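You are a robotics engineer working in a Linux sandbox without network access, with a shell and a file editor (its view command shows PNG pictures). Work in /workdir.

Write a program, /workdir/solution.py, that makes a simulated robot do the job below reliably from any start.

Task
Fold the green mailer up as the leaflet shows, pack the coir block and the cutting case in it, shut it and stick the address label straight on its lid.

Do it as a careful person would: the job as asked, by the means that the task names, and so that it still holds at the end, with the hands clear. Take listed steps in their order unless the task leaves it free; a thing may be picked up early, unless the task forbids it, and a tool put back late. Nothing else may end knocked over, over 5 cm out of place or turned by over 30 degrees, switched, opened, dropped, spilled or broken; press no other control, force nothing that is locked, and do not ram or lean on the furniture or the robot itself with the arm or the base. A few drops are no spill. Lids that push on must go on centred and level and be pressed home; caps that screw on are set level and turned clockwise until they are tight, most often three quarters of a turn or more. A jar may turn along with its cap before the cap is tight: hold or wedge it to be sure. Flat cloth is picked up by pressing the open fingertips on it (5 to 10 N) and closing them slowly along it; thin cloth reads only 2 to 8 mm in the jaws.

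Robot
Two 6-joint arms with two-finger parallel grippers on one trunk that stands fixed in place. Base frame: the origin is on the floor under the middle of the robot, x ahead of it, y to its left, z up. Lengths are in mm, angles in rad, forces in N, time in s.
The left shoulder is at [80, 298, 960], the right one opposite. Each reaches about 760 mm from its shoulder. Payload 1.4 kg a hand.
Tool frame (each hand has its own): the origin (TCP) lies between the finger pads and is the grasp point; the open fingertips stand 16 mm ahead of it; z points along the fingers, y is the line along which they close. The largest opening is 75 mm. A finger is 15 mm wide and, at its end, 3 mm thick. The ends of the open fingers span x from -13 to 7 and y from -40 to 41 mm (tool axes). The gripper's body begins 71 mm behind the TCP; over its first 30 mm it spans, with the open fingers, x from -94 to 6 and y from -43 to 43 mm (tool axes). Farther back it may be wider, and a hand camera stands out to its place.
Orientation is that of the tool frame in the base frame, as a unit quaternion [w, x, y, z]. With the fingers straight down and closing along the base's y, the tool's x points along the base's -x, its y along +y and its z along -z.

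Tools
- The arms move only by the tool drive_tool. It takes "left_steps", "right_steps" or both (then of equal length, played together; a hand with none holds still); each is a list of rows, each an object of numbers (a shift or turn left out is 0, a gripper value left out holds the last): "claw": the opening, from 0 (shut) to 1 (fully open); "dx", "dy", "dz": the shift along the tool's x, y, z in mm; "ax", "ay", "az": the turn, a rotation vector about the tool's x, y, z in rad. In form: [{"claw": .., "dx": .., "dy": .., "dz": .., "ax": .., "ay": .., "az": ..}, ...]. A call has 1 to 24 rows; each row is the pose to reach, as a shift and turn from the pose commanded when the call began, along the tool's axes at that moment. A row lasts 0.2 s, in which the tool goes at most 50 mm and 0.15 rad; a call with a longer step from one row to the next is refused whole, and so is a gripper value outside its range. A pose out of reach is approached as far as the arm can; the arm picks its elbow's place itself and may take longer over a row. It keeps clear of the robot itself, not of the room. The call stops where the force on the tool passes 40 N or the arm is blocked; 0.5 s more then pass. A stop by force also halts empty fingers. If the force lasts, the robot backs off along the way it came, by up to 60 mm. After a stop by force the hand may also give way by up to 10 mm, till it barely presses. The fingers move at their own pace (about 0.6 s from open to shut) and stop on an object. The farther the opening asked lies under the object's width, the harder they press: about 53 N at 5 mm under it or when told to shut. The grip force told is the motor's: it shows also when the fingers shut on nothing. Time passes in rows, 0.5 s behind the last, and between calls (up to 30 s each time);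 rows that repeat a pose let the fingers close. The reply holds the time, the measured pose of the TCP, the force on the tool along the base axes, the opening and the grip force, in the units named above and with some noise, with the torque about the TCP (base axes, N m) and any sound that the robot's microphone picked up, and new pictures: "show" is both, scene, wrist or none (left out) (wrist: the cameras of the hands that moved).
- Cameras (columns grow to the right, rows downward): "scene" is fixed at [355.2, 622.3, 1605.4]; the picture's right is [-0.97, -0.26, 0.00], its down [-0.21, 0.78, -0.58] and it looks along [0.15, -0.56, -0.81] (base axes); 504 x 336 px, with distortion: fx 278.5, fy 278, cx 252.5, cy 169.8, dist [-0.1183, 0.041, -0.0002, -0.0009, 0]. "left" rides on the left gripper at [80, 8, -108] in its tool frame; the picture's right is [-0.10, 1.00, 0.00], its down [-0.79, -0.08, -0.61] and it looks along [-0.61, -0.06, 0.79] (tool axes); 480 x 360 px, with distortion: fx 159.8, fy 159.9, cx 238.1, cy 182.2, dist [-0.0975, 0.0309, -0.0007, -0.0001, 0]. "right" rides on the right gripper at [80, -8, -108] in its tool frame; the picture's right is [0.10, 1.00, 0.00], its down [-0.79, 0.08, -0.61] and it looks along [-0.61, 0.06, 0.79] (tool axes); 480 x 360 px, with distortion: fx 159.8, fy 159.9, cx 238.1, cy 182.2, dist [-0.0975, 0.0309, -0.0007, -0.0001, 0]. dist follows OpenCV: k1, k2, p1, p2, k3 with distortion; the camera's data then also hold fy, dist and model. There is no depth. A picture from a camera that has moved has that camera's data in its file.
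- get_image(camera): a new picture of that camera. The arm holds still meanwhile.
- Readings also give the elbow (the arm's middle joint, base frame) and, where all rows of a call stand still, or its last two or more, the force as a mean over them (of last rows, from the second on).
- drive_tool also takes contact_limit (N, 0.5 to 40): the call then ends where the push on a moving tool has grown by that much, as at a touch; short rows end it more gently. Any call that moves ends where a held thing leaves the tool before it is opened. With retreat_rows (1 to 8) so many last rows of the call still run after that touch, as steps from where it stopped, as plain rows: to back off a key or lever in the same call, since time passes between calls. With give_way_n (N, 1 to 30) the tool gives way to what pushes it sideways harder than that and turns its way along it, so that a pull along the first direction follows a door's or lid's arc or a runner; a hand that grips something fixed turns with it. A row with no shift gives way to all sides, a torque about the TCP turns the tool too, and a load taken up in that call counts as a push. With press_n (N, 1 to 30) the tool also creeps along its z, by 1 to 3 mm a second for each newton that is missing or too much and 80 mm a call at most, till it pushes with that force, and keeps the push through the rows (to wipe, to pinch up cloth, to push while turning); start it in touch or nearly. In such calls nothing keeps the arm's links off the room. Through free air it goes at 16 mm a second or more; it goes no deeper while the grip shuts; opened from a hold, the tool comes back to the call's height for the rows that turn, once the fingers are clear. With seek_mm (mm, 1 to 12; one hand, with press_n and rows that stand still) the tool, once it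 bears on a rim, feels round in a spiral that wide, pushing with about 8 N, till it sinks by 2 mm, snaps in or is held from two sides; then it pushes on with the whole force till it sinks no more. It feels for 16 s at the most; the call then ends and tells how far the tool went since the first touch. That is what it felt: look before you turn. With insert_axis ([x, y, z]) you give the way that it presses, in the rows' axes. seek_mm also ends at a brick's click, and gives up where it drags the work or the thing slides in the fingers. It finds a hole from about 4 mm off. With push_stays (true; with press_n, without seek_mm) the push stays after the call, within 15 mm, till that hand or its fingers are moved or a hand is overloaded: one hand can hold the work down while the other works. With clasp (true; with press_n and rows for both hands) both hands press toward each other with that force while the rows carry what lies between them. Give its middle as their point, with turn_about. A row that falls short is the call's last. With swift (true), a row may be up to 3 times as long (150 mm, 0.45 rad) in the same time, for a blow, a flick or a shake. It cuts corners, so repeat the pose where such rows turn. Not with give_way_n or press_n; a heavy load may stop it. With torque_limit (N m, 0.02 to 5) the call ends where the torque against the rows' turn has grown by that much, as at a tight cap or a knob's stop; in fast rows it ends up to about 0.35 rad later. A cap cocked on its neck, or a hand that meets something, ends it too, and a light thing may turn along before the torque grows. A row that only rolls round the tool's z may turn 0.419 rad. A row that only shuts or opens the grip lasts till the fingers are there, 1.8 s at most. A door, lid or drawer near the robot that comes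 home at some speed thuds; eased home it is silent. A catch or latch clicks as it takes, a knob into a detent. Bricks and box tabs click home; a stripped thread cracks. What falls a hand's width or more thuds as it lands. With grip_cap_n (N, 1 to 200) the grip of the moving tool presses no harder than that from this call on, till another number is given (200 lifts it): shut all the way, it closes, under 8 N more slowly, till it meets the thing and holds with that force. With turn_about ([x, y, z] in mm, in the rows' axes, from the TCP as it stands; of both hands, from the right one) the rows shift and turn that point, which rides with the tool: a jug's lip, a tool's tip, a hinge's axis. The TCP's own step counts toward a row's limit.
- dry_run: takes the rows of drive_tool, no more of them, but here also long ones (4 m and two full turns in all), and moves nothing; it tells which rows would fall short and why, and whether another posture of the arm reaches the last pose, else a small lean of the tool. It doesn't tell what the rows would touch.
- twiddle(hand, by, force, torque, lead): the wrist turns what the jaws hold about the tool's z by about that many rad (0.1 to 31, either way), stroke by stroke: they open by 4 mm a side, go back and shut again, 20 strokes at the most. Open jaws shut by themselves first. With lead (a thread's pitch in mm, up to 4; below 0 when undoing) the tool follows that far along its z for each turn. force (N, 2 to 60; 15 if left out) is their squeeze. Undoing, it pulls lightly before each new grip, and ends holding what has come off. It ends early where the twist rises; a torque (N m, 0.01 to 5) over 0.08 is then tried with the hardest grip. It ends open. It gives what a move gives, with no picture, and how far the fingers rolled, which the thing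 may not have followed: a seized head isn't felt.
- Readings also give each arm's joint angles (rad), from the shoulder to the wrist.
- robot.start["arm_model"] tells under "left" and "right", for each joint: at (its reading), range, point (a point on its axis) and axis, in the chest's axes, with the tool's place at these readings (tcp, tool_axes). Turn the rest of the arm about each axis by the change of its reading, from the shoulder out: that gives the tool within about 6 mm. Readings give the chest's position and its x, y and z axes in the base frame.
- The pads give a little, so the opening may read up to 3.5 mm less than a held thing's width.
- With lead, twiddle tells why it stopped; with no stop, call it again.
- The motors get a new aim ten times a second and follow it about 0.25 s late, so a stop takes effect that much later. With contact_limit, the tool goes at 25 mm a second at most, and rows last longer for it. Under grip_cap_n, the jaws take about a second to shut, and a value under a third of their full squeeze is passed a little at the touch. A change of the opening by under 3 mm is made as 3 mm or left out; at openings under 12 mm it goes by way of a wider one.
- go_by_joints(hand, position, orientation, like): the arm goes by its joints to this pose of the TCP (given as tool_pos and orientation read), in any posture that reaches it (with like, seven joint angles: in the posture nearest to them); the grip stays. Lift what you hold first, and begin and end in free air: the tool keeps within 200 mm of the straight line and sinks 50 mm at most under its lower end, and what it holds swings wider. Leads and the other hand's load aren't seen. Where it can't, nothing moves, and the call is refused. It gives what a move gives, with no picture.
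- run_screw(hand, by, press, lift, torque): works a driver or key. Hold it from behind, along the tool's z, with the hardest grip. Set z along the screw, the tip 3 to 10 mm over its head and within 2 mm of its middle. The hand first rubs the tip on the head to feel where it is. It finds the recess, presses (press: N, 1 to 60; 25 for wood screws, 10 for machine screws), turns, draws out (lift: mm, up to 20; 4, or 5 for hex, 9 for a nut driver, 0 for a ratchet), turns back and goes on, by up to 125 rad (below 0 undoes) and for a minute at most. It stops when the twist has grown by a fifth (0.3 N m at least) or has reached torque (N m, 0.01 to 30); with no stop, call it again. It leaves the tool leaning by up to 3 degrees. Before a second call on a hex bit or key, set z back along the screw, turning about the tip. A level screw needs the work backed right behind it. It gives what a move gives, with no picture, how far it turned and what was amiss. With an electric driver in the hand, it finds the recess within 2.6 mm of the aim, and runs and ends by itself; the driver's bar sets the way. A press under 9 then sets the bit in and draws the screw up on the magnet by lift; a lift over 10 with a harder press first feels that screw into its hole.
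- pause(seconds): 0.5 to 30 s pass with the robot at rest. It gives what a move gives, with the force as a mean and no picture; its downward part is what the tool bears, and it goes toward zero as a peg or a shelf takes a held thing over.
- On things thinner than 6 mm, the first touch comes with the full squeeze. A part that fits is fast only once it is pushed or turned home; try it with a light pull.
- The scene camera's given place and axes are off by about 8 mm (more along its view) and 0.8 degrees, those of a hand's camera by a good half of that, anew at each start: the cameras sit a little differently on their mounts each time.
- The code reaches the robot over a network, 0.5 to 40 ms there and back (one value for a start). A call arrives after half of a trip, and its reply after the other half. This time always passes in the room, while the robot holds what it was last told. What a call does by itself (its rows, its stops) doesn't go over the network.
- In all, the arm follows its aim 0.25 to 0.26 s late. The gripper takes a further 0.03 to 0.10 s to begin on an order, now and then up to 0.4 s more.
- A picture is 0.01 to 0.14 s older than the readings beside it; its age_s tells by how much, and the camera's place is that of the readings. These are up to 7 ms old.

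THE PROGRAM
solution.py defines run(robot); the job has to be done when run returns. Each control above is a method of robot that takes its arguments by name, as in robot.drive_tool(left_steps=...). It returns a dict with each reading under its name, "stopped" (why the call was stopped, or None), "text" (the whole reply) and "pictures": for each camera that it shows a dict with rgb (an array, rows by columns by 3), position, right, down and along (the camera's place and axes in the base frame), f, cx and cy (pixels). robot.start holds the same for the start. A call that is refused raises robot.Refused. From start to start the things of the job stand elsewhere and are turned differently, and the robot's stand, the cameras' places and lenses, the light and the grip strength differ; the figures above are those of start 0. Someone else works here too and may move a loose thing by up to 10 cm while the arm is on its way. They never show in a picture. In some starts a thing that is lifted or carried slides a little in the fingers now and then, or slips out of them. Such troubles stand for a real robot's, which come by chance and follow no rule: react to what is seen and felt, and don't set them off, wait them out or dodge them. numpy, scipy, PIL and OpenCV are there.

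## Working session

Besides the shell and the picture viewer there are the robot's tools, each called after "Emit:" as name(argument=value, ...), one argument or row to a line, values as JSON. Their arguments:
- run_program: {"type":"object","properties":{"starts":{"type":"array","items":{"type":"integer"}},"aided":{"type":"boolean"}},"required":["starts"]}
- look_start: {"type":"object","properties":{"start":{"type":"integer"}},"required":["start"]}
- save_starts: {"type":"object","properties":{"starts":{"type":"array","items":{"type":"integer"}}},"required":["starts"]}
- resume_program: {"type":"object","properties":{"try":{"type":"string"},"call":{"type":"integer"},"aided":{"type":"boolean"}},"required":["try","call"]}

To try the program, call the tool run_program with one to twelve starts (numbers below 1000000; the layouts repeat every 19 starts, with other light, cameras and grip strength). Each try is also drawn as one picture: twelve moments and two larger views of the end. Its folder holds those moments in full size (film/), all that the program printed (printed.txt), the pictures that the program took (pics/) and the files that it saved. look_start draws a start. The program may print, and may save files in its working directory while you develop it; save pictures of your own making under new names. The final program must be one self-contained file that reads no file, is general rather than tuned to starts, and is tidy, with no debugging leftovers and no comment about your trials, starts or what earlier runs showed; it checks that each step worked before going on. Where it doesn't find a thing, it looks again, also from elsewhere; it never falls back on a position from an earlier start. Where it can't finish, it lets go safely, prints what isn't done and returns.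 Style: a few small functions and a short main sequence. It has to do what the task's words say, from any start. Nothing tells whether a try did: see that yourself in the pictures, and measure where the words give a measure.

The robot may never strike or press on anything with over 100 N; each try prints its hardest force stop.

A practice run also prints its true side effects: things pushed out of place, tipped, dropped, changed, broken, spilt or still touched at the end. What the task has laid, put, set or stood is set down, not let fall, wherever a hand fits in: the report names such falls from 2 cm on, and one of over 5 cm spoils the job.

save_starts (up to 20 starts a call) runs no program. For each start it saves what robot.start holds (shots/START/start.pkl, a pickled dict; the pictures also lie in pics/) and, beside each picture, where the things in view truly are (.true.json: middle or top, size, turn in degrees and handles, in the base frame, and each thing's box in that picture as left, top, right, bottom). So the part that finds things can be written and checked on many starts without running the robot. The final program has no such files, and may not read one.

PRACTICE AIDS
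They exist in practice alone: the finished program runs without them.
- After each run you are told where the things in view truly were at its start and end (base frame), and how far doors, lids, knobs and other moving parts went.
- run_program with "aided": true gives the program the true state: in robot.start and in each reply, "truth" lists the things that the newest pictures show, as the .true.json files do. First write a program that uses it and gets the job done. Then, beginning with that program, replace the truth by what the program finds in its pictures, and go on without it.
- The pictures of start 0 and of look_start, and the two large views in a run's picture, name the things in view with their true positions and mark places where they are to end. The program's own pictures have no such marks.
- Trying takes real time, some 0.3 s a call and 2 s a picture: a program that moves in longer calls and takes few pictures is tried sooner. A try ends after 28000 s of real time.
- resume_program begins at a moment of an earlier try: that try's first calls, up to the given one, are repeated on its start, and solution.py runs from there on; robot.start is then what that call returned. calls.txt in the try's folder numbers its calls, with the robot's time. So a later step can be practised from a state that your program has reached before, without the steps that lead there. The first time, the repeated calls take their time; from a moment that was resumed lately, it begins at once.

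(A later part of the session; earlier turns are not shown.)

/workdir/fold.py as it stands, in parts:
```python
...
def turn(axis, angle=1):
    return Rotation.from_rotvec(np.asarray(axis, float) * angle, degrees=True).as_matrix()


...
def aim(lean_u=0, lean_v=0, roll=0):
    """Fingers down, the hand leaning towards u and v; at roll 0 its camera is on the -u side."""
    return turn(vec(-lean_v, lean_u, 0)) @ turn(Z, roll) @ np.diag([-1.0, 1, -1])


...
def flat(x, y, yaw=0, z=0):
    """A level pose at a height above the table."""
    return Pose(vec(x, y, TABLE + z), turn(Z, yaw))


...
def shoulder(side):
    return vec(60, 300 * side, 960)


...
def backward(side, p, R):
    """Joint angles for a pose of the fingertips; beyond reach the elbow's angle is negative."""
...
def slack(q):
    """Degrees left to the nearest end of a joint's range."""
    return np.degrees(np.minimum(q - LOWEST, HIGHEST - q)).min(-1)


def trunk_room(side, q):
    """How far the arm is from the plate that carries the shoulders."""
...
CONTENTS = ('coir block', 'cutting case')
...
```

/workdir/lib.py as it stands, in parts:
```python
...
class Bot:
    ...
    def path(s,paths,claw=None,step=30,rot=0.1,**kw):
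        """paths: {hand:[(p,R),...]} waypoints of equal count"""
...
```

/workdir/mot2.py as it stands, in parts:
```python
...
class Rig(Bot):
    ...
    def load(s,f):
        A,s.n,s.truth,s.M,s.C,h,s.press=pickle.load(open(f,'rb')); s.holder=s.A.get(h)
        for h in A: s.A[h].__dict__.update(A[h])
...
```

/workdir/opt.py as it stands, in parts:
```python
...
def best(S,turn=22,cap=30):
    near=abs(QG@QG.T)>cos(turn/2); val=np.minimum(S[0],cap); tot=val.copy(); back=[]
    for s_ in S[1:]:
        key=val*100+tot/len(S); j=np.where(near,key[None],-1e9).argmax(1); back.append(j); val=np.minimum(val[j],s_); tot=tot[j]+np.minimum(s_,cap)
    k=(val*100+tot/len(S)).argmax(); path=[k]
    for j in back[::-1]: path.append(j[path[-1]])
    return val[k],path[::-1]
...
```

```bash
cd /workdir; cat steps.py
```

```text
from mot2 import *
def easy(a,p):
    """the hand's most comfortable way to point at p"""
    d=p-base(a.s); r=np.hypot(d[0],d[1]); return Rz(np.degrees(np.arctan2(d[1],d[0])))@aim(-np.clip((r-330)*.15,0,60))
def slide(b,C,yaw,tips,N=8):
    """two fingertips press on the flat blank and carry it"""
    d=(yaw-np.degrees(lg(b.M)[2])+180)%360-180; C=V(*C,735); C0=b.C; M0=b.M; b.M=np.eye(3); paths={}
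    for a,tip in zip((b.L,b.R),tips):
        P=[(C-C0)*t+Rz(d*t)@M0@V(*tip,3) for t in np.linspace(0,1,7)]; R=easy(a,C0+P[3])
        F=[unit(q-p)*0.33*N-Z*N for p,q in zip(P,P[1:])]
        paths[a]=[W(P[0]+60*Z,R,gap=0),W(P[0]),W(F=-Z*N),W(F=F[0])]+[W(p,F=f) for p,f in zip(P[1:],F)]+[W(F=-Z*N),W(),W(P[-1]+80*Z)]
    b.fly({a:p[0] for a,p in paths.items()})
    b.move({a:p[1:3] for a,p in paths.items()},tag='press')
    b.move({a:p[3:-3] for a,p in paths.items()},step=12,tag='turn')
    b.move({a:p[-3:] for a,p in paths.items()})
    b.C=C; b.M=Rz(d)@M0
def swing(H,out,t):
    """point on a hinge, flat direction of the panel, angle -> along the panel, normal towards its inner face"""
    out=V(*out); return out*cos(t)+Z*sin(t),Z*cos(t)-out*sin(t)
def peg(H,out,length,t,slope,M,depth=14):
    """waypoint of a shut fingertip under a panel at angle t"""
    e,n=swing(H,out,t); r=length-depth
    return W(V(*H,1.5)+e*r-n*(4+depth*np.tan(np.radians(max(slope-t,0)))),F=n*M/r*1000)
def grip(t,F=0,out=0,gap=None,N=0):
    e,n=swing(0,X,t); d=cos(55)*e+sin(55)*Y; return W(V(51.5,50,1.5)+e*180+d*out,tool(-d,Y),F=F*n-N*e,gap=gap)
def back(b,t0):
    L,R=b.L,b.R
    H=aim(-14,10,-90)
    b.fly({L:grip(60,out=90,gap=40)});  b.fly({R:W((0,-50,90),H,gap=0)}); b.hold(R,(8,-50),H,(1,0),tag='hold'); b.sync('left')
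    w=grip(t0+10,out=70,gap=40); b.fly({L:w})
    b.go(L,grip(t0,out=65),grip(t0),tag='grasp',show='wrist'); b.go(L,W(gap=0),W(),W(),tag='shut')
    b.go(L,*[grip(t,1.6) for t in np.arange(t0+10,96,10)],grip(96,1.6),tag='b96',show='both')
    b.unhold(R,20); b.go(R,W((-10,-60,80)),W((-90,-110,110),aim(-25,10,-80))); b.fly({R:W((-250,-130,170),aim(-20,0,-45))})
    def down(t,N): w=grip(t); w['F']=-Z*N; return w
    b.go(L,*[down(t,3+(t>130)*2) for t in (96,105,115,125,135,142)],tag='b148',show='wrist')
    e,n=swing(0,X,140); at=V(51.5,-60,1.5)+e*50-n*3
    b.fly({R:W(at+V(-30,-20,130),aim(-15,5,65))}); b.go(R,W(at+12*Z),W(at),tag='on',show='wrist')
    for t,N in((146,8),(150,14),(153,20)):
        e,n=swing(0,X,t-3); b.move({L:[down(146,2)],R:[W(V(51.5,-60,1.5)+e*50-n*3,F=(-.3*N,0,-N))]},tag='press',show='wrist')
    b.pause(8); b.go(R,W(),W(at+V(-30,-20,130)),tag='up',show='wrist'); b.fly({R:W((-250,-130,170),aim(-20,0,-45))})
    b.go(L,*[down(t,1) for t in (135,120,105,89)],tag='b89')
    for f in (.33,.67,1): b.C=V(430,50+100*f,735); b.M=Rz(65-47*f); b.go(L,grip(89),tag='carry')
def wall(t,v,r=30,floor=0,skew=0,F=0,gap=None):
    """jaws round the front wall, which stands at t to the table"""
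    e,n=swing(0,-X,t); return W(V(51.5,v,1.5)+103*swing(0,-X,floor)[0]+e*r,tool(-e*cos(skew)-Y*sin(skew),Y),F=-Z*F,gap=gap)
def rock(b,E,v=-60):
    L,R=b.L,b.R; P=aim(-62,0,-90); H=b.M.T@aim(15,15,-60); at=(0,(b.C[0]-E+42)/b.M[1,0]); up=swing(0,-X,28)[1]*37.5
    b.fly({R:W(V(-135,v,60)+up,P,gap=75),L:W((*at,60),H,gap=0)})
    b.go(L,W((*at,8))); b.go(L,W((*at,-14),F=-Z),step=4,tag='rock',show='wrist')
    b.go(R,W(V(-135,v,20)+up),W(V(-85,v,10)+up),step=12,tag='under',show='wrist')
    b.move({L:[W((*at,0)),W((*at,60))],R:[W(),W(gap=0)]},step=10,tag='release',show='wrist')
    b.go(R,wall(24,v,floor=8),tag='level',show='wrist')
def floor(b,v,r):
    L,R=b.L,b.R; H=aim(5,28,-90)
    b.go(L,W((72,v+40,70),H)); b.hold(L,(72,v+40),H,(-1,0),tag='hold')
    b.go(R,*[wall(t+10,v,r,floor=t) for t in (15,30,45)],step=12,tag='floor',show='wrist'); b.pause(4)
    b.go(R,wall(35,v,r,floor=25),step=12); b.unhold(L,30); b.go(L,W((50,140,150)))
    b.go(R,wall(35,v,r,floor=10),wall(35,v,r,F=2),*[wall(t,v,r,F=3.5) for t in (50,65,82)],tag='wall95',show='wrist')
    b.go(R,wall(65,v,r),wall(45,v,r),W(gap=40),wall(45,v,r+70),tag='off',show='wrist')
    b.fly({R:W((-200,-200,170),aim(-30,0,0))})
def front(b,t0,f0):
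    L=b.L; w=lambda t,r=32,**k: wall(t,30+(r-32)*.36,r,skew=20,**k); t0+=f0
    b.fly({L:w(80,110,floor=f0,gap=40)}); b.go(L,w(t0+10,75,floor=f0),w(t0,floor=f0),tag='grasp',show='wrist'); b.go(L,W(gap=0),W(),tag='shut')
    b.go(L,w(t0),*[w(t,F=3.5+(t>125)*3.5) for t in np.linspace(t0+10,152,7)],tag='f154',show='wrist'); b.pause(5)
    b.go(L,*[w(t,F=1) for t in (135,115,91)]); b.C=V(430,50,735); b.M=Rz(65); b.go(L,w(91),W(gap=50),w(100,110,floor=f0),tag='off',show='wrist')
def upright(a,t,out=0,**k):
    e,n=swing(0,-X,t); d=e*cos(40)+Y*a.s*sin(40); return W(V(-51.5,45*a.s,1.5)+e*30+d*out,tool(-d,Y*a.s),**k)
def pinch(b,a,t0):
    """jaws round the upright front wall"""
    b.fly({a:upright(a,t0,110,gap=36)}); b.go(a,upright(a,t0),tag='pinch',show='wrist'); b.go(a,W(gap=0),W(),upright(a,82),tag='shut')
def ear(b,a,g,wa,top=146):
    """g: -1 front, +1 back"""
    s=a.s; ew,nw=swing(0,X*g,wa); H=V(51.5*g,92.4*s,1.5)+ew*14
    def w(t,F=0,r=38,up=0,off=5):
        e=Y*s*cos(t)+nw*sin(t); n=nw*cos(t)-Y*s*sin(t); f=lambda *v: np.interp(t,(0,90,150),v)
        return W(H+e*r-n*off+Z*up,aim(f(-35,-22,-21),f(32,32,22)*s,f(55,68,80)*s) if g>0 else aim(f(-35,-12,0),f(25,30,28)*s,f(60,70,75)*s),F=n*F,gap=0)
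    b.fly({a:w(-5,r=100,up=90,off=14)}); b.go(a,w(-5,r=60,up=15,off=14),w(-5,off=14),tag='ear',show='wrist')
    b.go(a,w(0,2),w(25,2),w(50,1.2),step=10,tag='e50',show='wrist')
    b.go(a,*[w(t,1.2) for t in (70,90)],step=10,tag='e90',show='wrist')
    b.go(a,*[w(t,1.2) for t in (110,130,top)],step=10,tag='etop',show='wrist'); b.pause(4)
    b.go(a,w(125,1),w(100),w(80),w(80,off=40,up=70),step=12,tag='eoff',show='wrist')
def side(b,a,h,hold,tilt=8,lift=26):
    s=a.s; out=Y*s; R=lambda lean: Rx(-lean*s)@aim(-30)
    arc=lambda t,M: {**peg((-5,95.7*s),out,123.3,t,47,M,depth=17),'R':R(np.interp(t,(0,90),(48,25)))}
    b.fly({a:W((-5,250*s,60),R(48),gap=0)})
    b.go(h,W(F=-Z),W(Rx(tilt*s)@(hold['p']+Y*s*100)-Y*s*100+Z*lift,Rx(tilt*s)@hold['R']),tag='lift',show='wrist')
    b.go(a,W((-5,245*s,12)),W((-5,200*s,10)),step=12,tag='under',show='wrist')
    b.go(h,hold,W(F=-Z*8),step=10,tag='press'); b.sync(a.h)
    b.go(a,*[arc(t,.17) for t in (12,25,40,55,70,88)],step=12,tag='s90',show='wrist')
    b.go(a,*[fork(a,f,0) for f in (100,115,130,150)],step=8,tag='s150',show='wrist')
    tuck(b,a)
def fork(a,f,gap=None,F=3.5):
    s=a.s; out=Y*s; e,n=swing(0,out,f); B=V(np.interp(f,(155,195),(-5,26)),94*s,62)+e*43-n*3; gap=np.interp(f,(195,230,255),(118,106,100))-B[1]*s if gap is None else gap
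    return W(B+out*gap/2,Rx(-np.interp(f,(90,150),(25,0))*s)@aim(-np.interp(f,(155,195),(30,44))),F=(n if f<180 else -Z*cos(f-180))*F,gap=gap)
def tuck(b,a):
    s=a.s
    b.go(a,fork(a,155,30),fork(a,160),fork(a,180),fork(a,195),step=8,tag='s195',show='wrist')
    b.go(a,*[fork(a,f) for f in (210,225,240)],step=8,tag='s240',show='wrist')
    click(b,a)
def click(b,a):
    s=a.s; b.go(a,W((26,90*s,22),gap=24),W((26,92*s,22),gap=12),W(gap=0),step=8,tag='pinch',show='wrist')
    b.go(a,W(),W(),tag='cap',show='wrist',grip_cap_n=4)
    b.go(a,W((26,92*s,11)),step=4,tag='down',show='wrist'); a.lever=V(6,0,-77)
    for N in (5,10,15): b.go(a,W(F=-Z*N),tag='click',show='wrist')
    b.go(a,W(F=-Z*3,gap=24),W(),W((20,92*s,25)),tag='eased',show='wrist',grip_cap_n=200); a.lever=V(0,0,0)
def grab(a,**k): return W((-5,92*a.s,30),aim(-36),**k)
def seat(b,a):
    """push the front wall upright"""
    w=lambda t,up=0,**k: W(V(-51.5,55*a.s,1.5+up)+swing(0,-X,t)[0]*40-swing(0,-X,t)[1]*5,aim(-30,20*a.s,-90*a.s),**k)
    b.fly({a:w(50,70,gap=0)}); b.go(a,w(55),w(91,F=X*1.5),step=8,tag='seat',show='wrist'); b.go(a,w(60),w(60,70),step=10,tag='seat',show='wrist')
def nudge(b,a,t0=62):
    """push the lid upright from behind"""
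    def w(t,v=112,**k):
        e,n=swing(0,X,t); return W(V(51.5,v*a.s,1.5)+e*120-n*5,aim(-10,60*a.s,60*a.s),**k)
    b.fly({a:w(t0,190,gap=0)}); b.go(a,w(t0),w(91),step=10,tag='nudge',show='wrist'); b.pause(1); b.go(a,w(70),w(70,190),step=12,tag='nudged',show='wrist')
def carry(b,a,w,C,yaw,**k):
    C0=b.C; y0=np.degrees(lg(b.M)[2]); qs=[]
    for t in np.linspace(0,1,int(max(abs(yaw-y0)/4,norm(V(*C,735)-C0)/12))+2)[1:]:
        b.C=C0+(V(*C,735)-C0)*t; b.M=Rz(y0+(yaw-y0)*t); qs.append((a.solve(b.P(*w['p']),b.M@w['R']),b.M@w['F'],a.gap))
    ang=b.ang; b.ang=None; b.play({a:qs},**k); b.ang=ang
def pack(b,a,name,z,width,cap=10):
    t=b.truth[name]; p=b.loc(V(*t['centre'][:2],735)); yaw=t['yaw']-np.degrees(lg(b.M)[2])
    R=max((aim(0,0,yaw+k) for k in (0,180)),key=lambda R: margin(a.joints(b.P(*p),b.M@R)).min())
    b.fly({a:W(p+Z*100,R,gap=75)}); b.go(a,W(p+Z*30),W(p+Z*4),step=15,tag='over',show='wrist')
    b.go(a,W(gap=0),W(),W(),W(),W(),tag='shut',grip_cap_n=cap); b.go(a,W(p+Z*45),tag='up',show='wrist')
    Q=aim(-2,0,90); b.fly({a:W((-130,0,45),Q)}); b.go(a,W((-100,0,80)),W((-2,0,80)),tag='above',show='wrist')
    b.go(a,W((-2,0,z+14)),W((-2,0,z+4)),W(F=-Z*2),step=12,tag='down',show='wrist')
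    b.go(a,W(gap=width+4),W(),tag='open',grip_cap_n=200); b.go(a,W((-4,0,z+25)),W((-8,0,80)),W((-120,0,100)),tag='out',show='wrist')
def wingtool(s,lean): return tool((0,-s*sin(lean),-cos(lean)),-Z)
def edge(a,out=0,lean=68,**k):
    R=wingtool(a.s,lean); return W(V(51.5,62*a.s,113)-R[:,2]*out,R,**k)
def crease(H,e0,R,t,r=36,F=0,gap=None,back=7):
    e,n=e0*cos(t)-X*sin(t),-X*cos(t)-e0*sin(t); B=V(*H)+e*r-n*np.interp(t,(0,90),(4,2))
    gap=(50 if t<90 else H[0]-B[0]+1.5+back) if gap is None else gap
    return W(B+X*gap/2,R,F=n*F*(t<125)+e0*0,gap=gap)
def fold(b,a,H,e0,R,M,r,name):
    w=lambda t,m=0,**k: crease(H,e0,R,t,r,m*M/r*1000,**k)
    far=w(-18); far['p']=far['p']-R[:,2]*50; b.fly({a:far}); b.go(a,w(-18),tag=name,show='wrist')
    b.go(a,w(0,1),w(20,1),w(45,.8),step=8,tag='c45',show='wrist')
    b.go(a,w(70,.8),w(90,.8),w(110,.8),w(130),step=8,tag='c130',show='wrist')
    b.go(a,w(145,back=5),w(160,back=3),w(172,back=1),W(V(*H)-e0*r-X*2,gap=0),W(),step=8,tag='flat',show='wrist',grip_cap_n=25)
def wing(b,a,lean=68): fold(b,a,(51.5,85*a.s,108),Y*a.s,wingtool(a.s,lean),.2,33,'wing')
def tilted(w,t,**k):
    Q=Ry(-t); H=V(51.5,0,60.8); return W(H+Q@(w['p']-H),Q@w['R'],**k)
def held(a,t,lean,out=0,**k): return tilted(W(V(49.5,52*a.s,108)-wingtool(a.s,lean)[:,2]*out,wingtool(a.s,lean)),t,**k)
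def onlid(t,f,r,v,lean,off=4,F=0,**k):
    """fingertip on the flap (r>0) or on the lid (r<0)"""
    d=lambda t: V(-sin(t),0,cos(t)); psi=t+f*(r>0); n=d(psi+90)
    return W(V(51.5,v,60.8)+99.4*d(t)+r*d(psi)-n*off,aim(-lean,-20,75),F=n*F,**k)
def both(b,states,lean,v,**k):
    """states: (lid, flap, r, hand lean, force)"""
    Ls,Rs=[],[]
    for t,f,r,ln,F in states:
        w=onlid(t,f,r,v,ln,F=F); h=held(b.L,t,lean); back=-w['F']*V(1,1,0)
        h['F']=back-Z*4; h['T']=np.cross(w['p']-h['p'],back)*V(0,0,1); Ls.append(h); Rs.append(w)
    b.move({b.L:Ls,b.R:Rs},step=8,show='wrist',**k)
def shut(b,lean):
    L,R=b.L,b.R; v=0
    b.go(L,*[held(L,t,lean,F=-Z*5) for t in (0,15,30,45)],step=10,tag='lid45')
    b.fly({R:onlid(45,0,44,v,10,off=50,gap=0)}); b.go(R,onlid(45,0,44,v,10,off=6),tag='flap')
    both(b,[(45,10,44,10,6),(45,30,44,12,6),(45,55,42,15,6)],lean,v,tag='f55')
    both(b,[(42,80,40,25,6),(40,100,36,32,6),(40,116,34,36,6)],lean,v,tag='f113')
    both(b,[(50,116,32,38,6),(57,116,30,40,6)],lean,v,tag='lid57')
    both(b,[(67,116,28,40,6)],lean,v,tag='lid66')
    b.move({L:[held(L,67,lean,F=-Z*4)],R:[onlid(67,100,25,v,40,off=14)]},tag='free',show='wrist')
    b.go(R,W((-65,v,125),aim(-25,-20,75)),W((-20,v,125)),onlid(66,0,-30,v,10,F=2),step=12,tag='top',show='wrist')
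    b.go(L,held(L,66,lean,gap=14),held(L,66,lean,45,gap=24),held(L,60,lean,100),step=10,tag='out',show='wrist')
    b.go(R,*[onlid(t,0,-30,v,10,F=4) for t in (75,83,90)],step=8,tag='lid90',show='wrist')
    b.go(R,onlid(90,0,-30,v,10,F=8),tag='press',show='wrist'); b.pause(5); b.unhold(R,80,tag='off',show='both')
```

```bash
cd /workdir; ./build "dict(show=('take_front','crease_walls','fold_front','fold_back','park'), quiet=('travel','survey','rest'))"
```

```text
(no output)
```

Emit:
run_program(
  starts=[0,1],
  aided=true,
)

```text
start 0: the program ran to its end; ended at 307 s after 188 calls; force stops 0; side effects: none; picture: runs/072_start0/film.png
truly, at the start (base frame, mm): green mailer middle [463.0, 121.0, 736.0], turned -82.0 degrees; coir block middle [461.0, 426.0, 743.0], turned -86.0 degrees; green mailer inside top [467.0, 121.0, 738.0], turned -82.0 degrees; cutting case middle [566.0, 416.0, 743.0], turned 76.0 degrees; address label middle [530.0, -239.0, 810.0], turned -115.0 degrees; green mailer right front ear middle [399.0, -3.0, 736.0], turned to -0.0 degrees (shut 90.0, open 0.0); green mailer front wall middle [383.0, 110.0, 736.0], turned to 0.0 degrees (shut 90.0, open 0.0); green mailer right outer wall middle [480.0, -3.0, 736.0], turned to -0.0 degrees (shut 90.0, open 0.0); green mailer left front ear middle [369.0, 224.0, 736.0], turned to -0.0 degrees (shut 90.0, open 0.0); green mailer right wall top middle [484.0, -36.0, 736.0], turned to -0.0 degrees (shut 90.0, open 0.0); green mailer right inner wall middle [488.0, -68.0, 736.0], turned to -0.0 degrees (shut 90.0, open 0.0); green mailer left wall top middle [442.0, 278.0, 736.0], turned to -0.0 degrees (shut 90.0, open 0.0); green mailer left inner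 wall middle [438.0, 310.0, 736.0], turned to -0.0 degrees (shut 90.0, open 0.0); green mailer left outer wall middle [446.0, 245.0, 736.0], turned to -0.0 degrees (shut 90.0, open 0.0); green mailer right back ear middle [557.0, 18.0, 736.0], turned to 0.0 degrees (shut 90.0, open 0.0); green mailer left back ear middle [527.0, 245.0, 736.0], turned to 0.0 degrees (shut 90.0, open 0.0)
truly, at the end (base frame, mm): green mailer middle [445.0, 87.0, 736.0], turned -40.0 degrees; coir block middle [472.0, 500.0, 743.0], turned 90.0 degrees; green mailer inside top [448.0, 90.0, 738.0], turned -40.0 degrees; cutting case middle [382.0, 497.0, 743.0], turned 88.0 degrees; address label middle [530.0, -239.0, 810.0], turned -115.0 degrees; green mailer left back ear middle [409.0, 222.0, 737.0], turned to 0.1 degrees (shut 90.0, open 0.0); green mailer back wall middle [498.0, 149.0, 736.0], turned to -0.0 degrees (shut 90.0, open 0.0); green mailer front wall middle [393.0, 25.0, 737.0], turned to 0.0 degrees (shut 90.0, open 0.0); green mailer right front ear middle [482.0, -48.0, 737.0], turned to 0.0 degrees (shut 90.0, open 0.0); green mailer right outer wall middle [541.0, 6.0, 737.0], turned to 0.0 degrees (shut 90.0, open 0.0); green mailer left lid wing middle [468.0, 278.0, 737.0], turned to 0.1 degrees (shut 90.0, open 0.0); green mailer lid middle [549.0, 209.0, 737.0], turned to 0.0 degrees (shut 90.0, open 0.0); green mailer left outer wall middle [350.0, 168.0, 737.0], turned to 0.0 degrees (shut 90.0, open 0.0); green mailer right wall top middle [566.0, -16.0, 737.0], turned to -0.0 degrees (shut 90.0, open 0.0); green mailer left wall top middle [324.0, 189.0, 737.0], turned to 0.0 degrees (shut 90.0, open 0.0); green mailer right back ear middle [584.0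, 73.0, 737.0], turned to 0.1 degrees (shut 90.0, open 0.0)
truly, parts that move: green mailer right front ear turns from 90 (shut) to 0 (open) degrees: -0 at the start, -0 to -0 on the way, 0 at the end; green mailer front wall turns from 90 (shut) to 0 (open) degrees: 0 at the start, 0 to 0 on the way, 0 at the end; green mailer right outer wall turns from 90 (shut) to 0 (open) degrees: -0 at the start, -0 to 0.1 on the way, 0 at the end; green mailer left front ear turns from 90 (shut) to 0 (open) degrees: -0 at the start, -0 to -0 on the way, 0 at the end; green mailer right wall top turns from 90 (shut) to 0 (open) degrees: -0 at the start, -0 to -0 on the way, -0 at the end; green mailer right inner wall turns from 90 (shut) to 0 (open) degrees: -0 at the start, -0 to -0 on the way, -0 at the end; green mailer left wall top turns from 90 (shut) to 0 (open) degrees: -0 at the start, -0 to -0 on the way, 0 at the end; green mailer left inner wall turns from 90 (shut) to 0 (open) degrees: -0 at the start, -0 to -0 on the way, 0 at the end
FAILED take_front Trouble('the blank would not slide')

start 1: the program ran to its end; ended at 139 s after 57 calls; force stops 0; side effects: swap cutting is still touched; picture: runs/072_start1/film.png
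truly, at the start (base frame, mm): green mailer middle [459.0, 185.0, 736.0], turned -107.0 degrees; coir block middle [328.0, 377.0, 743.0], turned 101.0 degrees; green mailer inside top [463.0, 184.0, 738.0], turned -107.0 degrees; cutting case middle [597.0, 492.0, 743.0], turned -92.0 degrees; address label middle [519.0, -181.0, 810.0], turned -115.0 degrees; green mailer right front ear middle [350.0, 98.0, 736.0], turned to -0.0 degrees (shut 90.0, open 0.0); green mailer right inner wall middle [404.0, 3.0, 736.0], turned to -0.0 degrees (shut 90.0, open 0.0); green mailer right wall top middle [413.0, 33.0, 736.0], turned to -0.0 degrees (shut 90.0, open 0.0); green mailer right outer wall middle [423.0, 65.0, 736.0], turned to -0.0 degrees (shut 90.0, open 0.0); green mailer front wall middle [382.0, 208.0, 736.0], turned to 0.0 degrees (shut 90.0, open 0.0); green mailer left front ear middle [417.0, 318.0, 736.0], turned to -0.0 degrees (shut 90.0, open 0.0); green mailer right back ear middle [502.0, 52.0, 736.0], turned to 0.0 degrees (shut 90.0, open 0.0); green mailer left outer wall middle [496.0, 305.0, 736.0], turned to -0.0 degrees (shut 90.0, open 0.0); green mailer left wall top middle [505.0, 336.0, 736.0], turned to -0.0 degrees (shut 90.0, open 0.0); green mailer left inner wall middle [515.0, 367.0, 736.0], turned to -0.0 degrees (shut 90.0, open 0.0); green mailer back wall middle [537.0, 161.0, 736.0], turned to -0.0 degrees (shut 90.0, open 0.0)
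truly, at the end (base frame, mm): green mailer middle [459.0, 185.0, 736.0], turned -107.0 degrees; coir block middle [328.0, 377.0, 743.0], turned 101.0 degrees; green mailer inside top [463.0, 184.0, 738.0], turned -107.0 degrees; cutting case middle [634.0, 492.0, 743.0], turned -92.0 degrees; address label middle [519.0, -181.0, 810.0], turned -115.0 degrees; green mailer left inner wall middle [515.0, 367.0, 736.0], turned to -0.0 degrees (shut 90.0, open 0.0); green mailer left outer wall middle [496.0, 305.0, 736.0], turned to -0.0 degrees (shut 90.0, open 0.0); green mailer left back ear middle [569.0, 271.0, 736.0], turned to 0.0 degrees (shut 90.0, open 0.0); green mailer left front ear middle [417.0, 318.0, 736.0], turned to -0.0 degrees (shut 90.0, open 0.0); green mailer left lid wing middle [644.0, 239.0, 736.0], turned to 0.0 degrees (shut 90.0, open 0.0); green mailer back wall middle [537.0, 161.0, 736.0], turned to -0.0 degrees (shut 90.0, open 0.0); green mailer lid middle [613.0, 138.0, 736.0], turned to -0.0 degrees (shut 90.0, open 0.0); green mailer front wall middle [382.0, 208.0, 736.0], turned to 0.0 degrees (shut 90.0, open 0.0); label feeder middle [562.0, -201.0, 772.0], turned -115.0 degrees; green mailer tuck flap middle [685.0, 116.0, 736.0], turned to -0.0 degrees (shut 90.0, open 0.0)
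truly, parts that move: green mailer right front ear turns from 90 (shut) to 0 (open) degrees: -0 at the start, -0 to -0 on the way, -0 at the end; green mailer right inner wall turns from 90 (shut) to 0 (open) degrees: -0 at the start, -0 to -0 on the way, -0 at the end; green mailer right wall top turns from 90 (shut) to 0 (open) degrees: -0 at the start, -0 to -0 on the way, -0 at the end; green mailer right outer wall turns from 90 (shut) to 0 (open) degrees: -0 at the start, -0 to -0 on the way, -0 at the end; green mailer front wall turns from 90 (shut) to 0 (open) degrees: 0 at the start, 0 to 0 on the way, 0 at the end; green mailer left front ear turns from 90 (shut) to 0 (open) degrees: -0 at the start, -0 to -0 on the way, -0 at the end; green mailer right back ear turns from 90 (shut) to 0 (open) degrees: 0 at the start, 0 to 0 on the way, 0 at the end; green mailer left outer wall turns from 90 (shut) to 0 (open) degrees: -0 at the start, -0 to -0 on the way, -0 at the end
FAILED clear_table Trouble('the cutting case is not in the hand')
```

```bash
cd /workdir; ./ll 072_start1; ./ll 072_start0 | grep -v "^[0-9]* stroke" | head -90
```

```text
/workdir/runs/072_start1
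===== calibrate call 0 0s
cal [9, 9] 1.02 [458. 186.5 735. ] -16.4 @[459 185] -16.8 [10 -2 7 -17 -5 -2] [-7 9 10 -8 -29 76] [-3.7 -2.8 1.8] [2.5 -6.2 4. ]
===== clear_table call 45 76s
47 THING label [517. -186.] -28 0.7 err [-1.6 -4.6] -3.0
50 THING coir block [326. 379.] -79 0.83 err [-1.6 2. ] 0.1
52 THING cutting case [594. 498.] -91 0.59 err [-2.6 6. ] 0.7
54 THING cutting case [595. 502.] -90 0.73 err [-2. 10.4] 2.1
55 T @[459 185] -16.8
55 pick<park l [42 342 32] d [-2 2 0]
56 T @[459 185] -16.8
56 pick<park l [42 342 4] d [-2 2 13]
57 T @[459 185] -16.8
57 pick<park l [42 342 4] d [8 10 15]
Traceback (most recent call last):
 File "solution.py", line 1228, in run
 globals().get('attempt', lambda rig, step: step(rig))(rig, step)
 ~~~~~~~~~~~~~~~~~~~~~~~~~~~~~~~~~~~~~~~~~~~~~~~~~~~~~^^^^^^^^^^^
 File "solution.py", line 1228, in <lambda>
 globals().get('attempt', lambda rig, step: step(rig))(rig, step)
 ~~~~^^^^^
 File "solution.py", line 976, in clear_table
 park(rig, name, spot)
 ~~~~^^^^^^^^^^^^^^^^^
 File "solution.py", line 946, in park
 pose, grip = pick(rig, name)
 ~~~~^^^^^^^^^^^
 File "solution.py", line 929, in pick
 check_held(rig, name)
 ~~~~~~~~~~^^^^^^^^^^^
 File "solution.py", line 918, in check_held
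 raise Trouble(f'the {name} is not in the hand')
<run_path>.Trouble: the cutting case is not in the hand

end 57 107s
/workdir/runs/072_start0
===== calibrate call 0 0s
cal [9, 9] 1.18 [462.7 121.3 735. ] 8.1 @[463 121] 7.5 [-5 -6 10 24 -45 77] [7 7 -2 37 23 39] [6.4 -7. -0.7] [8.8 -2.1 -0.9]
===== clear_table call 43 74s
45 THING label [527. -243.] -27 0.7 err [-3. -4.4] -2.4
48 THING coir block [458. 429.] 94 0.71 err [-2.6 2.6] 0.5
50 THING cutting case [565. 418.] 81 0.73 err [-1. 1.6] 5.1
52 THING coir block [458. 427.] -85 0.75 err [-3.2 0.6] 1.0
53 T @[463 121] 7.5
53 pick<park l [38 303 32] d [-1 -1 -1]
54 T @[463 121] 7.5
54 pick<park l [38 303 4] d [-2 -1 -2]
55 T @[463 121] 7.5
55 pick<park l [38 303 4] d [-2 -1 -4] w 49.8
56 T @[463 121] 7.5
56 park<clear_table l [38 303 14] d [-6 -1 -7] w 49.8
57 T @[463 121] 7.5
57 settle<park l [38 303 14] d [5 -1 4] w 49.8
58 T @[463 121] 7.5
58 settle<park l [38 303 14] d [-15 -2 -9] w 49.8
59 T @[463 121] 7.5
59 settle<park l [38 303 14] d [9 -1 5] w 49.8
60 T @[463 121] 7.5
61 T @[463 121] 7.5
61 park<clear_table l [66 378 14] d [-4 2 -3] w 49.8
62 T @[463 121] 7.5
62 set_down<park l [66 378 4] d [-7 2 -3] w 49.8
63 T @[463 121] 7.5
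63 set_down<park l [66 378 4] d [-8 2 -3]
64 T @[463 121] 7.5
64 park<clear_table l [66 378 70] d [1 6 6]
66 THING cutting case [567. 421.] 79 0.78 err [1. 5.2] 2.7
67 T @[463 121] 7.5
67 pick<park l [145 282 32] d [-1 0 1]
68 settle<pick l [145 282 32] d [0 1 -1]
69 T @[463 121] 7.5
69 pick<park l [145 282 4] d [-1 1 6]
70 T @[463 121] 7.5
70 pick<park l [145 282 4] d [1 2 3] w 49.5
71 T @[463 121] 7.5
71 park<clear_table l [145 282 30] d [-4 1 -2] w 49.5
72 T @[463 121] 7.5
72 settle<park l [145 282 30] d [2 1 2] w 49.5
73 T @[463 121] 7.5
73 park<clear_table l [-29 392 30] d [0 2 1] w 49.5
74 T @[463 121] 7.5
74 set_down<park l [-29 392 4] d [-3 0 3] w 49.5
75 T @[463 121] 7.5
75 set_down<park l [-29 392 4] d [-1 0 4]
76 T @[463 121] 7.5
76 park<clear_table l [-29 392 70] d [1 1 2]
===== take_front call 76 146s
 spot take_front<run [447. 80.] 58 edge 335
79 LOOK stroke<slide_blank l 0.98/207 [464 122 -1] 8.1 tilt [-0.1 0.2] err [1.3 1. ] 0.6
83 LOOK stroke<slide_blank l 0.92/209 [415 86 -1] 8.1 tilt [-0.2 0.2] err [1.1 -0.3] 0.6
86 LOOK stroke<slide_blank l 0.98/174 [415 86 -1] 8.1 tilt [0. 0.1] err [1.1 -0.1] 0.6
 searched 0.17 38 -> 0.83 193
90 LOOK stroke<slide_blank l 0.83/193 [422 84 -1] 24.1 tilt [-0.4 0.7] err [0.4 -0.3] -0.1
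93 LOOK stroke<slide_blank l 0.98/191 [423 85 -1] 24.3 tilt [-0.1 0.2] err [0.9 0.5] 0.0
 searched 0.22 48 -> 0.92 208
97 LOOK stroke<slide_blank l 0.92/208 [428 78 -1] 33.6 tilt [-0.4 0.7] err [0.3 -0.4] 0.4
100 LOOK stroke<slide_blank l 0.99/199 [429 79 -1] 33.8 tilt [-0.1 0.1] err [1. 0.3] 0.6
104 LOOK stroke<slide_blank l 0.96/218 [438 88 -1] 44.1 tilt [-0.1 0.2] err [-0.5 -0.8] 0.3
107 LOOK stroke<slide_blank l 0.99/209 [439 89 -1] 44.3 tilt [0.1 -0. ] err [0.6 0.6] 0.5
111 LOOK stroke<slide_blank l 0.96/216 [440 88 0] 45.7 tilt [-0.1 0.1] err [0.3 -0.3] 0.3
114 LOOK stroke<slide_blank l 0.98/208 [440 89 0] 45.8 tilt [0.1 -0. ] err [0.5 0.6] 0.3
118 LOOK stroke<slide_blank l 0.96/217 [441 89 -1] 46.0 tilt [-0.1 0.1] err [0.3 0.2] 0.2
121 LOOK stroke<slide_blank l 0.98/208 [441 89 -1] 46.1 tilt [-0. -0.] err [0.6 0.8] 0.3
125 LOOK stroke<slide_blank l 0.96/216 [441 88 0] 46.4 tilt [-0.1 0.1] err [-0.1 0.2] 0.1
128 LOOK stroke<slide_blank l 0.98/210 [442 89 -1] 46.6 tilt [-0. -0.1] err [0.8 0.8] 0.4
132 LOOK stroke<slide_blank l 0.95/213 [442 88 0] 47.2 tilt [-0.2 0.1] err [0.5 0.1] 0.2
135 LOOK stroke<slide_blank l 0.98/206 [442 88 -1] 47.3 tilt [0. 0.] err [0.6 0.6] 0.3 Lbear:3/0
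139 LOOK stroke<slide_blank l 0.95/213 [442 87 0] 47.7 tilt [-0.1 0.2] err [0.1 0.3] 0.3 Lbear:3/0
142 LOOK stroke<slide_blank l 0.98/206 [442 88 -1] 47.9 tilt [0. -0.2] err [0.5 0.9] 0.5 Lbear:3/0
146 LOOK stroke<slide_blank l 0.97/218 [442 87 -1] 48.0 tilt [-0.3 0.2] err [0.1 0. ] 0.2 Lbear:3/0
149 LOOK stroke<slide_blank l 0.97/207 [443 88 -1] 48.3 tilt [-0. -0.1] err [0.7 0.7] 0.4 Lbear:3/0
153 LOOK stroke<slide_blank l 0.96/216 [443 87 0] 48.4 tilt [-0.2 0.1] err [0.4 0.1] 0.6 Lbear:3/0
156 LOOK stroke<slide_blank l 0.98/207 [444 88 -1] 48.6 tilt [-0. -0.2] err [0.8 0.6] 0.8 Lbear:3/0
160 LOOK stroke<slide_blank l 0.96/214 [443 88 -1] 48.6 tilt [-0.2 0. ] err [0.2 0.2] 0.4 Lbear:4/0
163 LOOK stroke<slide_blank l 0.98/208 [444 88 -1] 48.8 tilt [-0. -0.1] err [0.4 0.8] 0.6 Lbear:4/0
167 LOOK stroke<slide_blank l 0.96/217 [444 88 -1] 48.9 tilt [-0.2 0.1] err [-0.1 0.4] 0.2 Lbear:4/0
170 LOOK stroke<slide_blank l 0.97/208 [444 88 -1] 49.0 tilt [-0. -0.1] err [0.5 0.6] 0.4 Lbear:4/0
174 LOOK stroke<slide_blank l 0.96/215 [444 88 -1] 49.1 tilt [-0.2 0. ] err [0.4 0.7] 0.5 Lbear:4/0
177 LOOK stroke<slide_blank l 0.98/209 [445 88 -1] 49.3 tilt [-0. -0.1] err [0.7 1.1] 0.6 Lbear:4/0
181 LOOK stroke<slide_blank l 0.96/217 [445 89 -1] 49.5 tilt [-0.2 0.2] err [0.2 1.4] 0.1 Lbear:4/0
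184 LOOK stroke<slide_blank l 0.97/208 [445 88 -1] 49.6 tilt [-0.1 -0.1] err [0.3 0.8] 0.1 Lbear:4/0
188 LOOK stroke<slide_blank l 0.96/217 [445 87 -1] 50.0 tilt [-0.2 0.1] err [0.3 -0.2] 0.6 Lbear:4/0
Traceback (most recent call last):
 File "solution.py", line 1228, in run
 globals().get('attempt', lambda rig, step: step(rig))(rig, step)
```

```bash
cd /workdir; ./ll 072_start0 | sed -n '/===== take_front/,/^111/p' | cut -c1-120; ./sheet.py 072_start1 left 3 0.9 54 56
```

```text
===== take_front call 76 146s
 spot take_front<run [447. 80.] 58 edge 335
79 LOOK stroke<slide_blank l 0.98/207 [464 122 -1] 8.1 tilt [-0.1 0.2] err [1.3 1. ] 0.6
80 stroke<slide_blank l [42 79 4] d [-2 -1 0]
80 stroke<slide_blank r [19 -80 3] d [-5 1 0]
81 stroke<slide_blank l [-27 42 4] d [4 4 1]
81 stroke<slide_blank r [-50 -116 3] d [-2 4 0]
82 stroke<slide_blank l [-28 42 94] d [1 3 1]
82 stroke<slide_blank r [-50 -116 93] d [-2 1 0]
83 LOOK stroke<slide_blank l 0.92/209 [415 86 -1] 8.1 tilt [-0.2 0.2] err [1.1 -0.3] 0.6
86 LOOK stroke<slide_blank l 0.98/174 [415 86 -1] 8.1 tilt [0. 0.1] err [1.1 -0.1] 0.6
87 stroke<slide_blank l [78 65 4] d [-2 4 0]
87 stroke<slide_blank r [-15 -65 3] d [-4 -2 0]
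88 stroke<slide_blank l [-3 71 4] d [13 5 1]
88 stroke<slide_blank r [50 -80 3] d [-29 1 -1]
89 stroke<slide_blank l [-3 71 94] d [1 3 1]
89 stroke<slide_blank r [50 -80 93] d [-1 0 -2]
 searched 0.17 38 -> 0.83 193
90 LOOK stroke<slide_blank l 0.83/193 [422 84 -1] 24.1 tilt [-0.4 0.7] err [0.4 -0.3] -0.1
93 LOOK stroke<slide_blank l 0.98/191 [423 85 -1] 24.3 tilt [-0.1 0.2] err [0.9 0.5] 0.0
94 stroke<slide_blank l [87 56 4] d [0 4 0]
94 stroke<slide_blank r [-25 -58 3] d [-6 1 0]
95 stroke<slide_blank l [19 73 4] d [11 0 1]
95 stroke<slide_blank r [8 -86 3] d [-19 9 0]
96 stroke<slide_blank l [19 73 94] d [1 2 -1]
96 stroke<slide_blank r [8 -86 93] d [-1 -1 -3]
 searched 0.22 48 -> 0.92 208
97 LOOK stroke<slide_blank l 0.92/208 [428 78 -1] 33.6 tilt [-0.4 0.7] err [0.3 -0.4] 0.4
100 LOOK stroke<slide_blank l 0.99/199 [429 79 -1] 33.8 tilt [-0.1 0.1] err [1. 0.3] 0.6
101 stroke<slide_blank l [91 53 4] d [1 2 0]
101 stroke<slide_blank r [-29 -53 3] d [-4 1 0]
102 stroke<slide_blank l [73 80 4] d [7 0 1]
102 stroke<slide_blank r [21 -71 3] d [-22 9 -1]
103 stroke<slide_blank l [73 80 94] d [3 2 -1]
103 stroke<slide_blank r [21 -71 93] d [-2 0 -2]
104 LOOK stroke<slide_blank l 0.96/218 [438 88 -1] 44.1 tilt [-0.1 0.2] err [-0.5 -0.8] 0.3
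107 LOOK stroke<slide_blank l 0.99/209 [439 89 -1] 44.3 tilt [0.1 -0. ] err [0.6 0.6] 0.5
108 stroke<slide_blank l [94 48 4] d [1 5 0]
108 stroke<slide_blank r [-33 -49 3] d [-4 3 0]
109 stroke<slide_blank l [77 59 4] d [10 -4 1]
109 stroke<slide_blank r [-17 -70 3] d [-18 16 0]
110 stroke<slide_blank l [77 60 94] d [1 1 -1]
110 stroke<slide_blank r [-17 -70 93] d [-1 0 -3]
111 LOOK stroke<slide_blank l 0.96/216 [440 88 0] 45.7 tilt [-0.1 0.1] err [0.3 -0.3] 0.3
/workdir/runs/072_start1 0
```

View /workdir/tmp/c.png

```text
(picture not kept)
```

```bash
cd /workdir; ls runs/072_start1/pics | tail -12; tail -5 runs/072_start1/calls.txt | cut -c1-150; ./sheet.py 072_start1 left 3 0.9 22 30
```

```text
066_left.json
066_left.png
068_left.json
068_left.png
071_left.json
071_left.png
072_left.json
072_left.png
073_left.json
073_left.png
074_left.json
074_left.png
53 129.1 s drive_tool
54 129.1 s get_image
55 130.4 s drive_tool
56 132.0 s drive_tool
57 138.6 s drive_tool
/workdir/runs/072_start1 3
```

View /workdir/tmp/c.png

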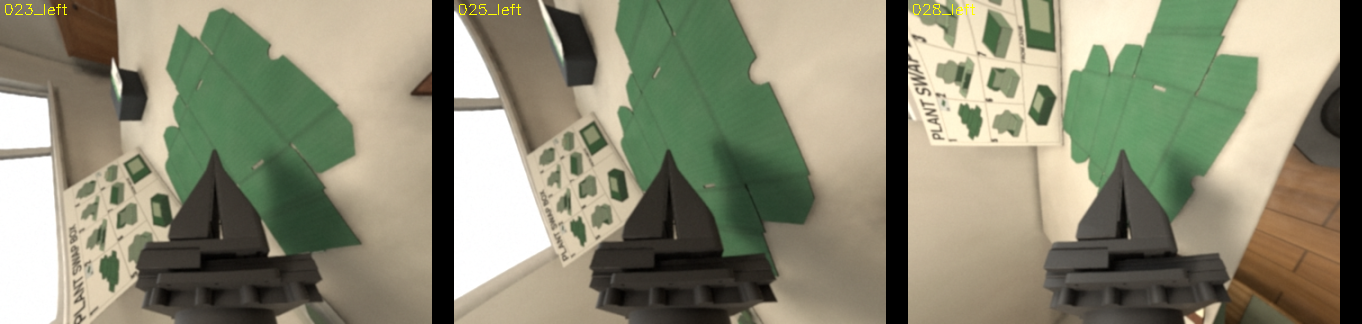

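```bash
cd /workdir; ./sheet.py 072_start1 left 3 0.9 71 73
```

```text
/workdir/runs/072_start1 3
```

View /workdir/tmp/c.png

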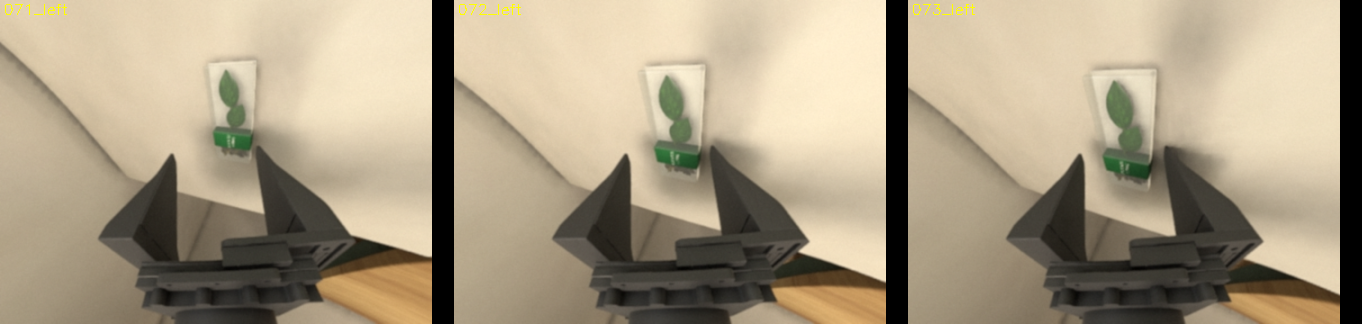

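```bash
cd /workdir; cat > tmp/h1.py <<'E'
import sys,json,pickle; sys.path.insert(0,'/workdir')
from fold import *
for LAY in range(19):
    T={}
    for c in('left','right','scene'):
        j=json.load(open(f'/workdir/shots/{LAY}/pics/000_{c}.true.json')); T.update({t['name']:t for t in (j['things'] if isinstance(j,dict) else j)})
    out=[]
    for k in CONTENTS:
        P=flat(*T[k]['centre'][:2],T[k]['yaw']); best=[]
        for roll in (0,180):
            for pitch in range(-40,41,5):
                for sl in range(-30,31,2):
                    R=P.R@aim(pitch,0,roll); R=turn(P.R[:,0],sl)@R
                    q=backward(1,np.array([P(5*Z),P(60*Z)]),np.array([R,R]))
                    if slack(q).min()>5 and trunk_room(1,q).min()>15: best.append((abs(sl),abs(pitch),sl,pitch,roll))
        out.append((T[k]['centre'][:2],round(T[k]['yaw']),round(norm((P.p-shoulder(1))[:2])),min(best)[2:] if best else None))
    print(LAY,*out)
E
python3 tmp/h1.py
```

```text
0 ([461.0, 426.0], -86, 420, (0, 0, 0)) ([566.0, 416.0], 76, 519, (0, 0, 180))
1 ([328.0, 377.0], 101, 279, (0, 0, 0)) ([597.0, 492.0], -92, 570, (0, 30, 0))
2 ([473.0, 383.0], -163, 421, (0, 0, 180)) ([344.0, 350.0], -178, 288, (0, 0, 180))
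3 ([382.0, 246.0], 113, 326, (0, 0, 180)) ([548.0, 414.0], -24, 501, (0, -5, 0))
4 ([415.0, 470.0], 130, 394, (0, 0, 0)) ([574.0, 413.0], 163, 526, (0, 10, 180))
5 ([635.0, 342.0], -144, 577, (0, 25, 180)) ([537.0, 347.0], 96, 479, (0, 0, 0))
6 ([420.0, 384.0], 107, 370, (0, 0, 0)) ([588.0, 373.0], -63, 533, (0, 0, 180))
7 ([536.0, 462.0], 24, 503, (0, -5, 0)) ([569.0, 329.0], 177, 510, (0, 10, 180))
8 ([365.0, 491.0], 52, 360, (0, 0, 0)) ([599.0, 391.0], 122, 547, (0, 5, 0))
9 ([349.0, 460.0], 127, 330, (0, 0, 0)) ([415.0, 337.0], 20, 357, (0, 0, 0))
10 ([319.0, 303.0], 48, 259, (0, 0, 0)) ([476.0, 376.0], 69, 423, (0, 0, 0))
11 ([408.0, 389.0], 51, 359, (0, 0, 0)) ([583.0, 403.0], 32, 533, (0, -15, 0))
12 ([403.0, 390.0], -118, 355, (0, 0, 180)) ([617.0, 352.0], 128, 559, (0, 25, 180))
13 ([432.0, 473.0], 22, 410, (0, 0, 0)) ([640.0, 396.0], 90, 588, (-12, -5, 180))
14 ([404.0, 190.0], 94, 361, (0, 0, 0)) ([535.0, 277.0], 58, 476, (0, 0, 0))
15 ([344.0, 369.0], 162, 292, (0, 0, 180)) ([474.0, 422.0], -11, 432, (0, 0, 0))
16 ([455.0, 328.0], 13, 396, (0, 0, 0)) ([596.0, 289.0], -45, 536, (0, -15, 0))
17 ([443.0, 331.0], 31, 384, (0, 0, 0)) ([530.0, 200.0], -46, 481, (0, 0, 0))
18 ([431.0, 440.0], 115, 397, (0, 0, 0)) ([594.0, 414.0], -154, 546, (0, 15, 180))
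```

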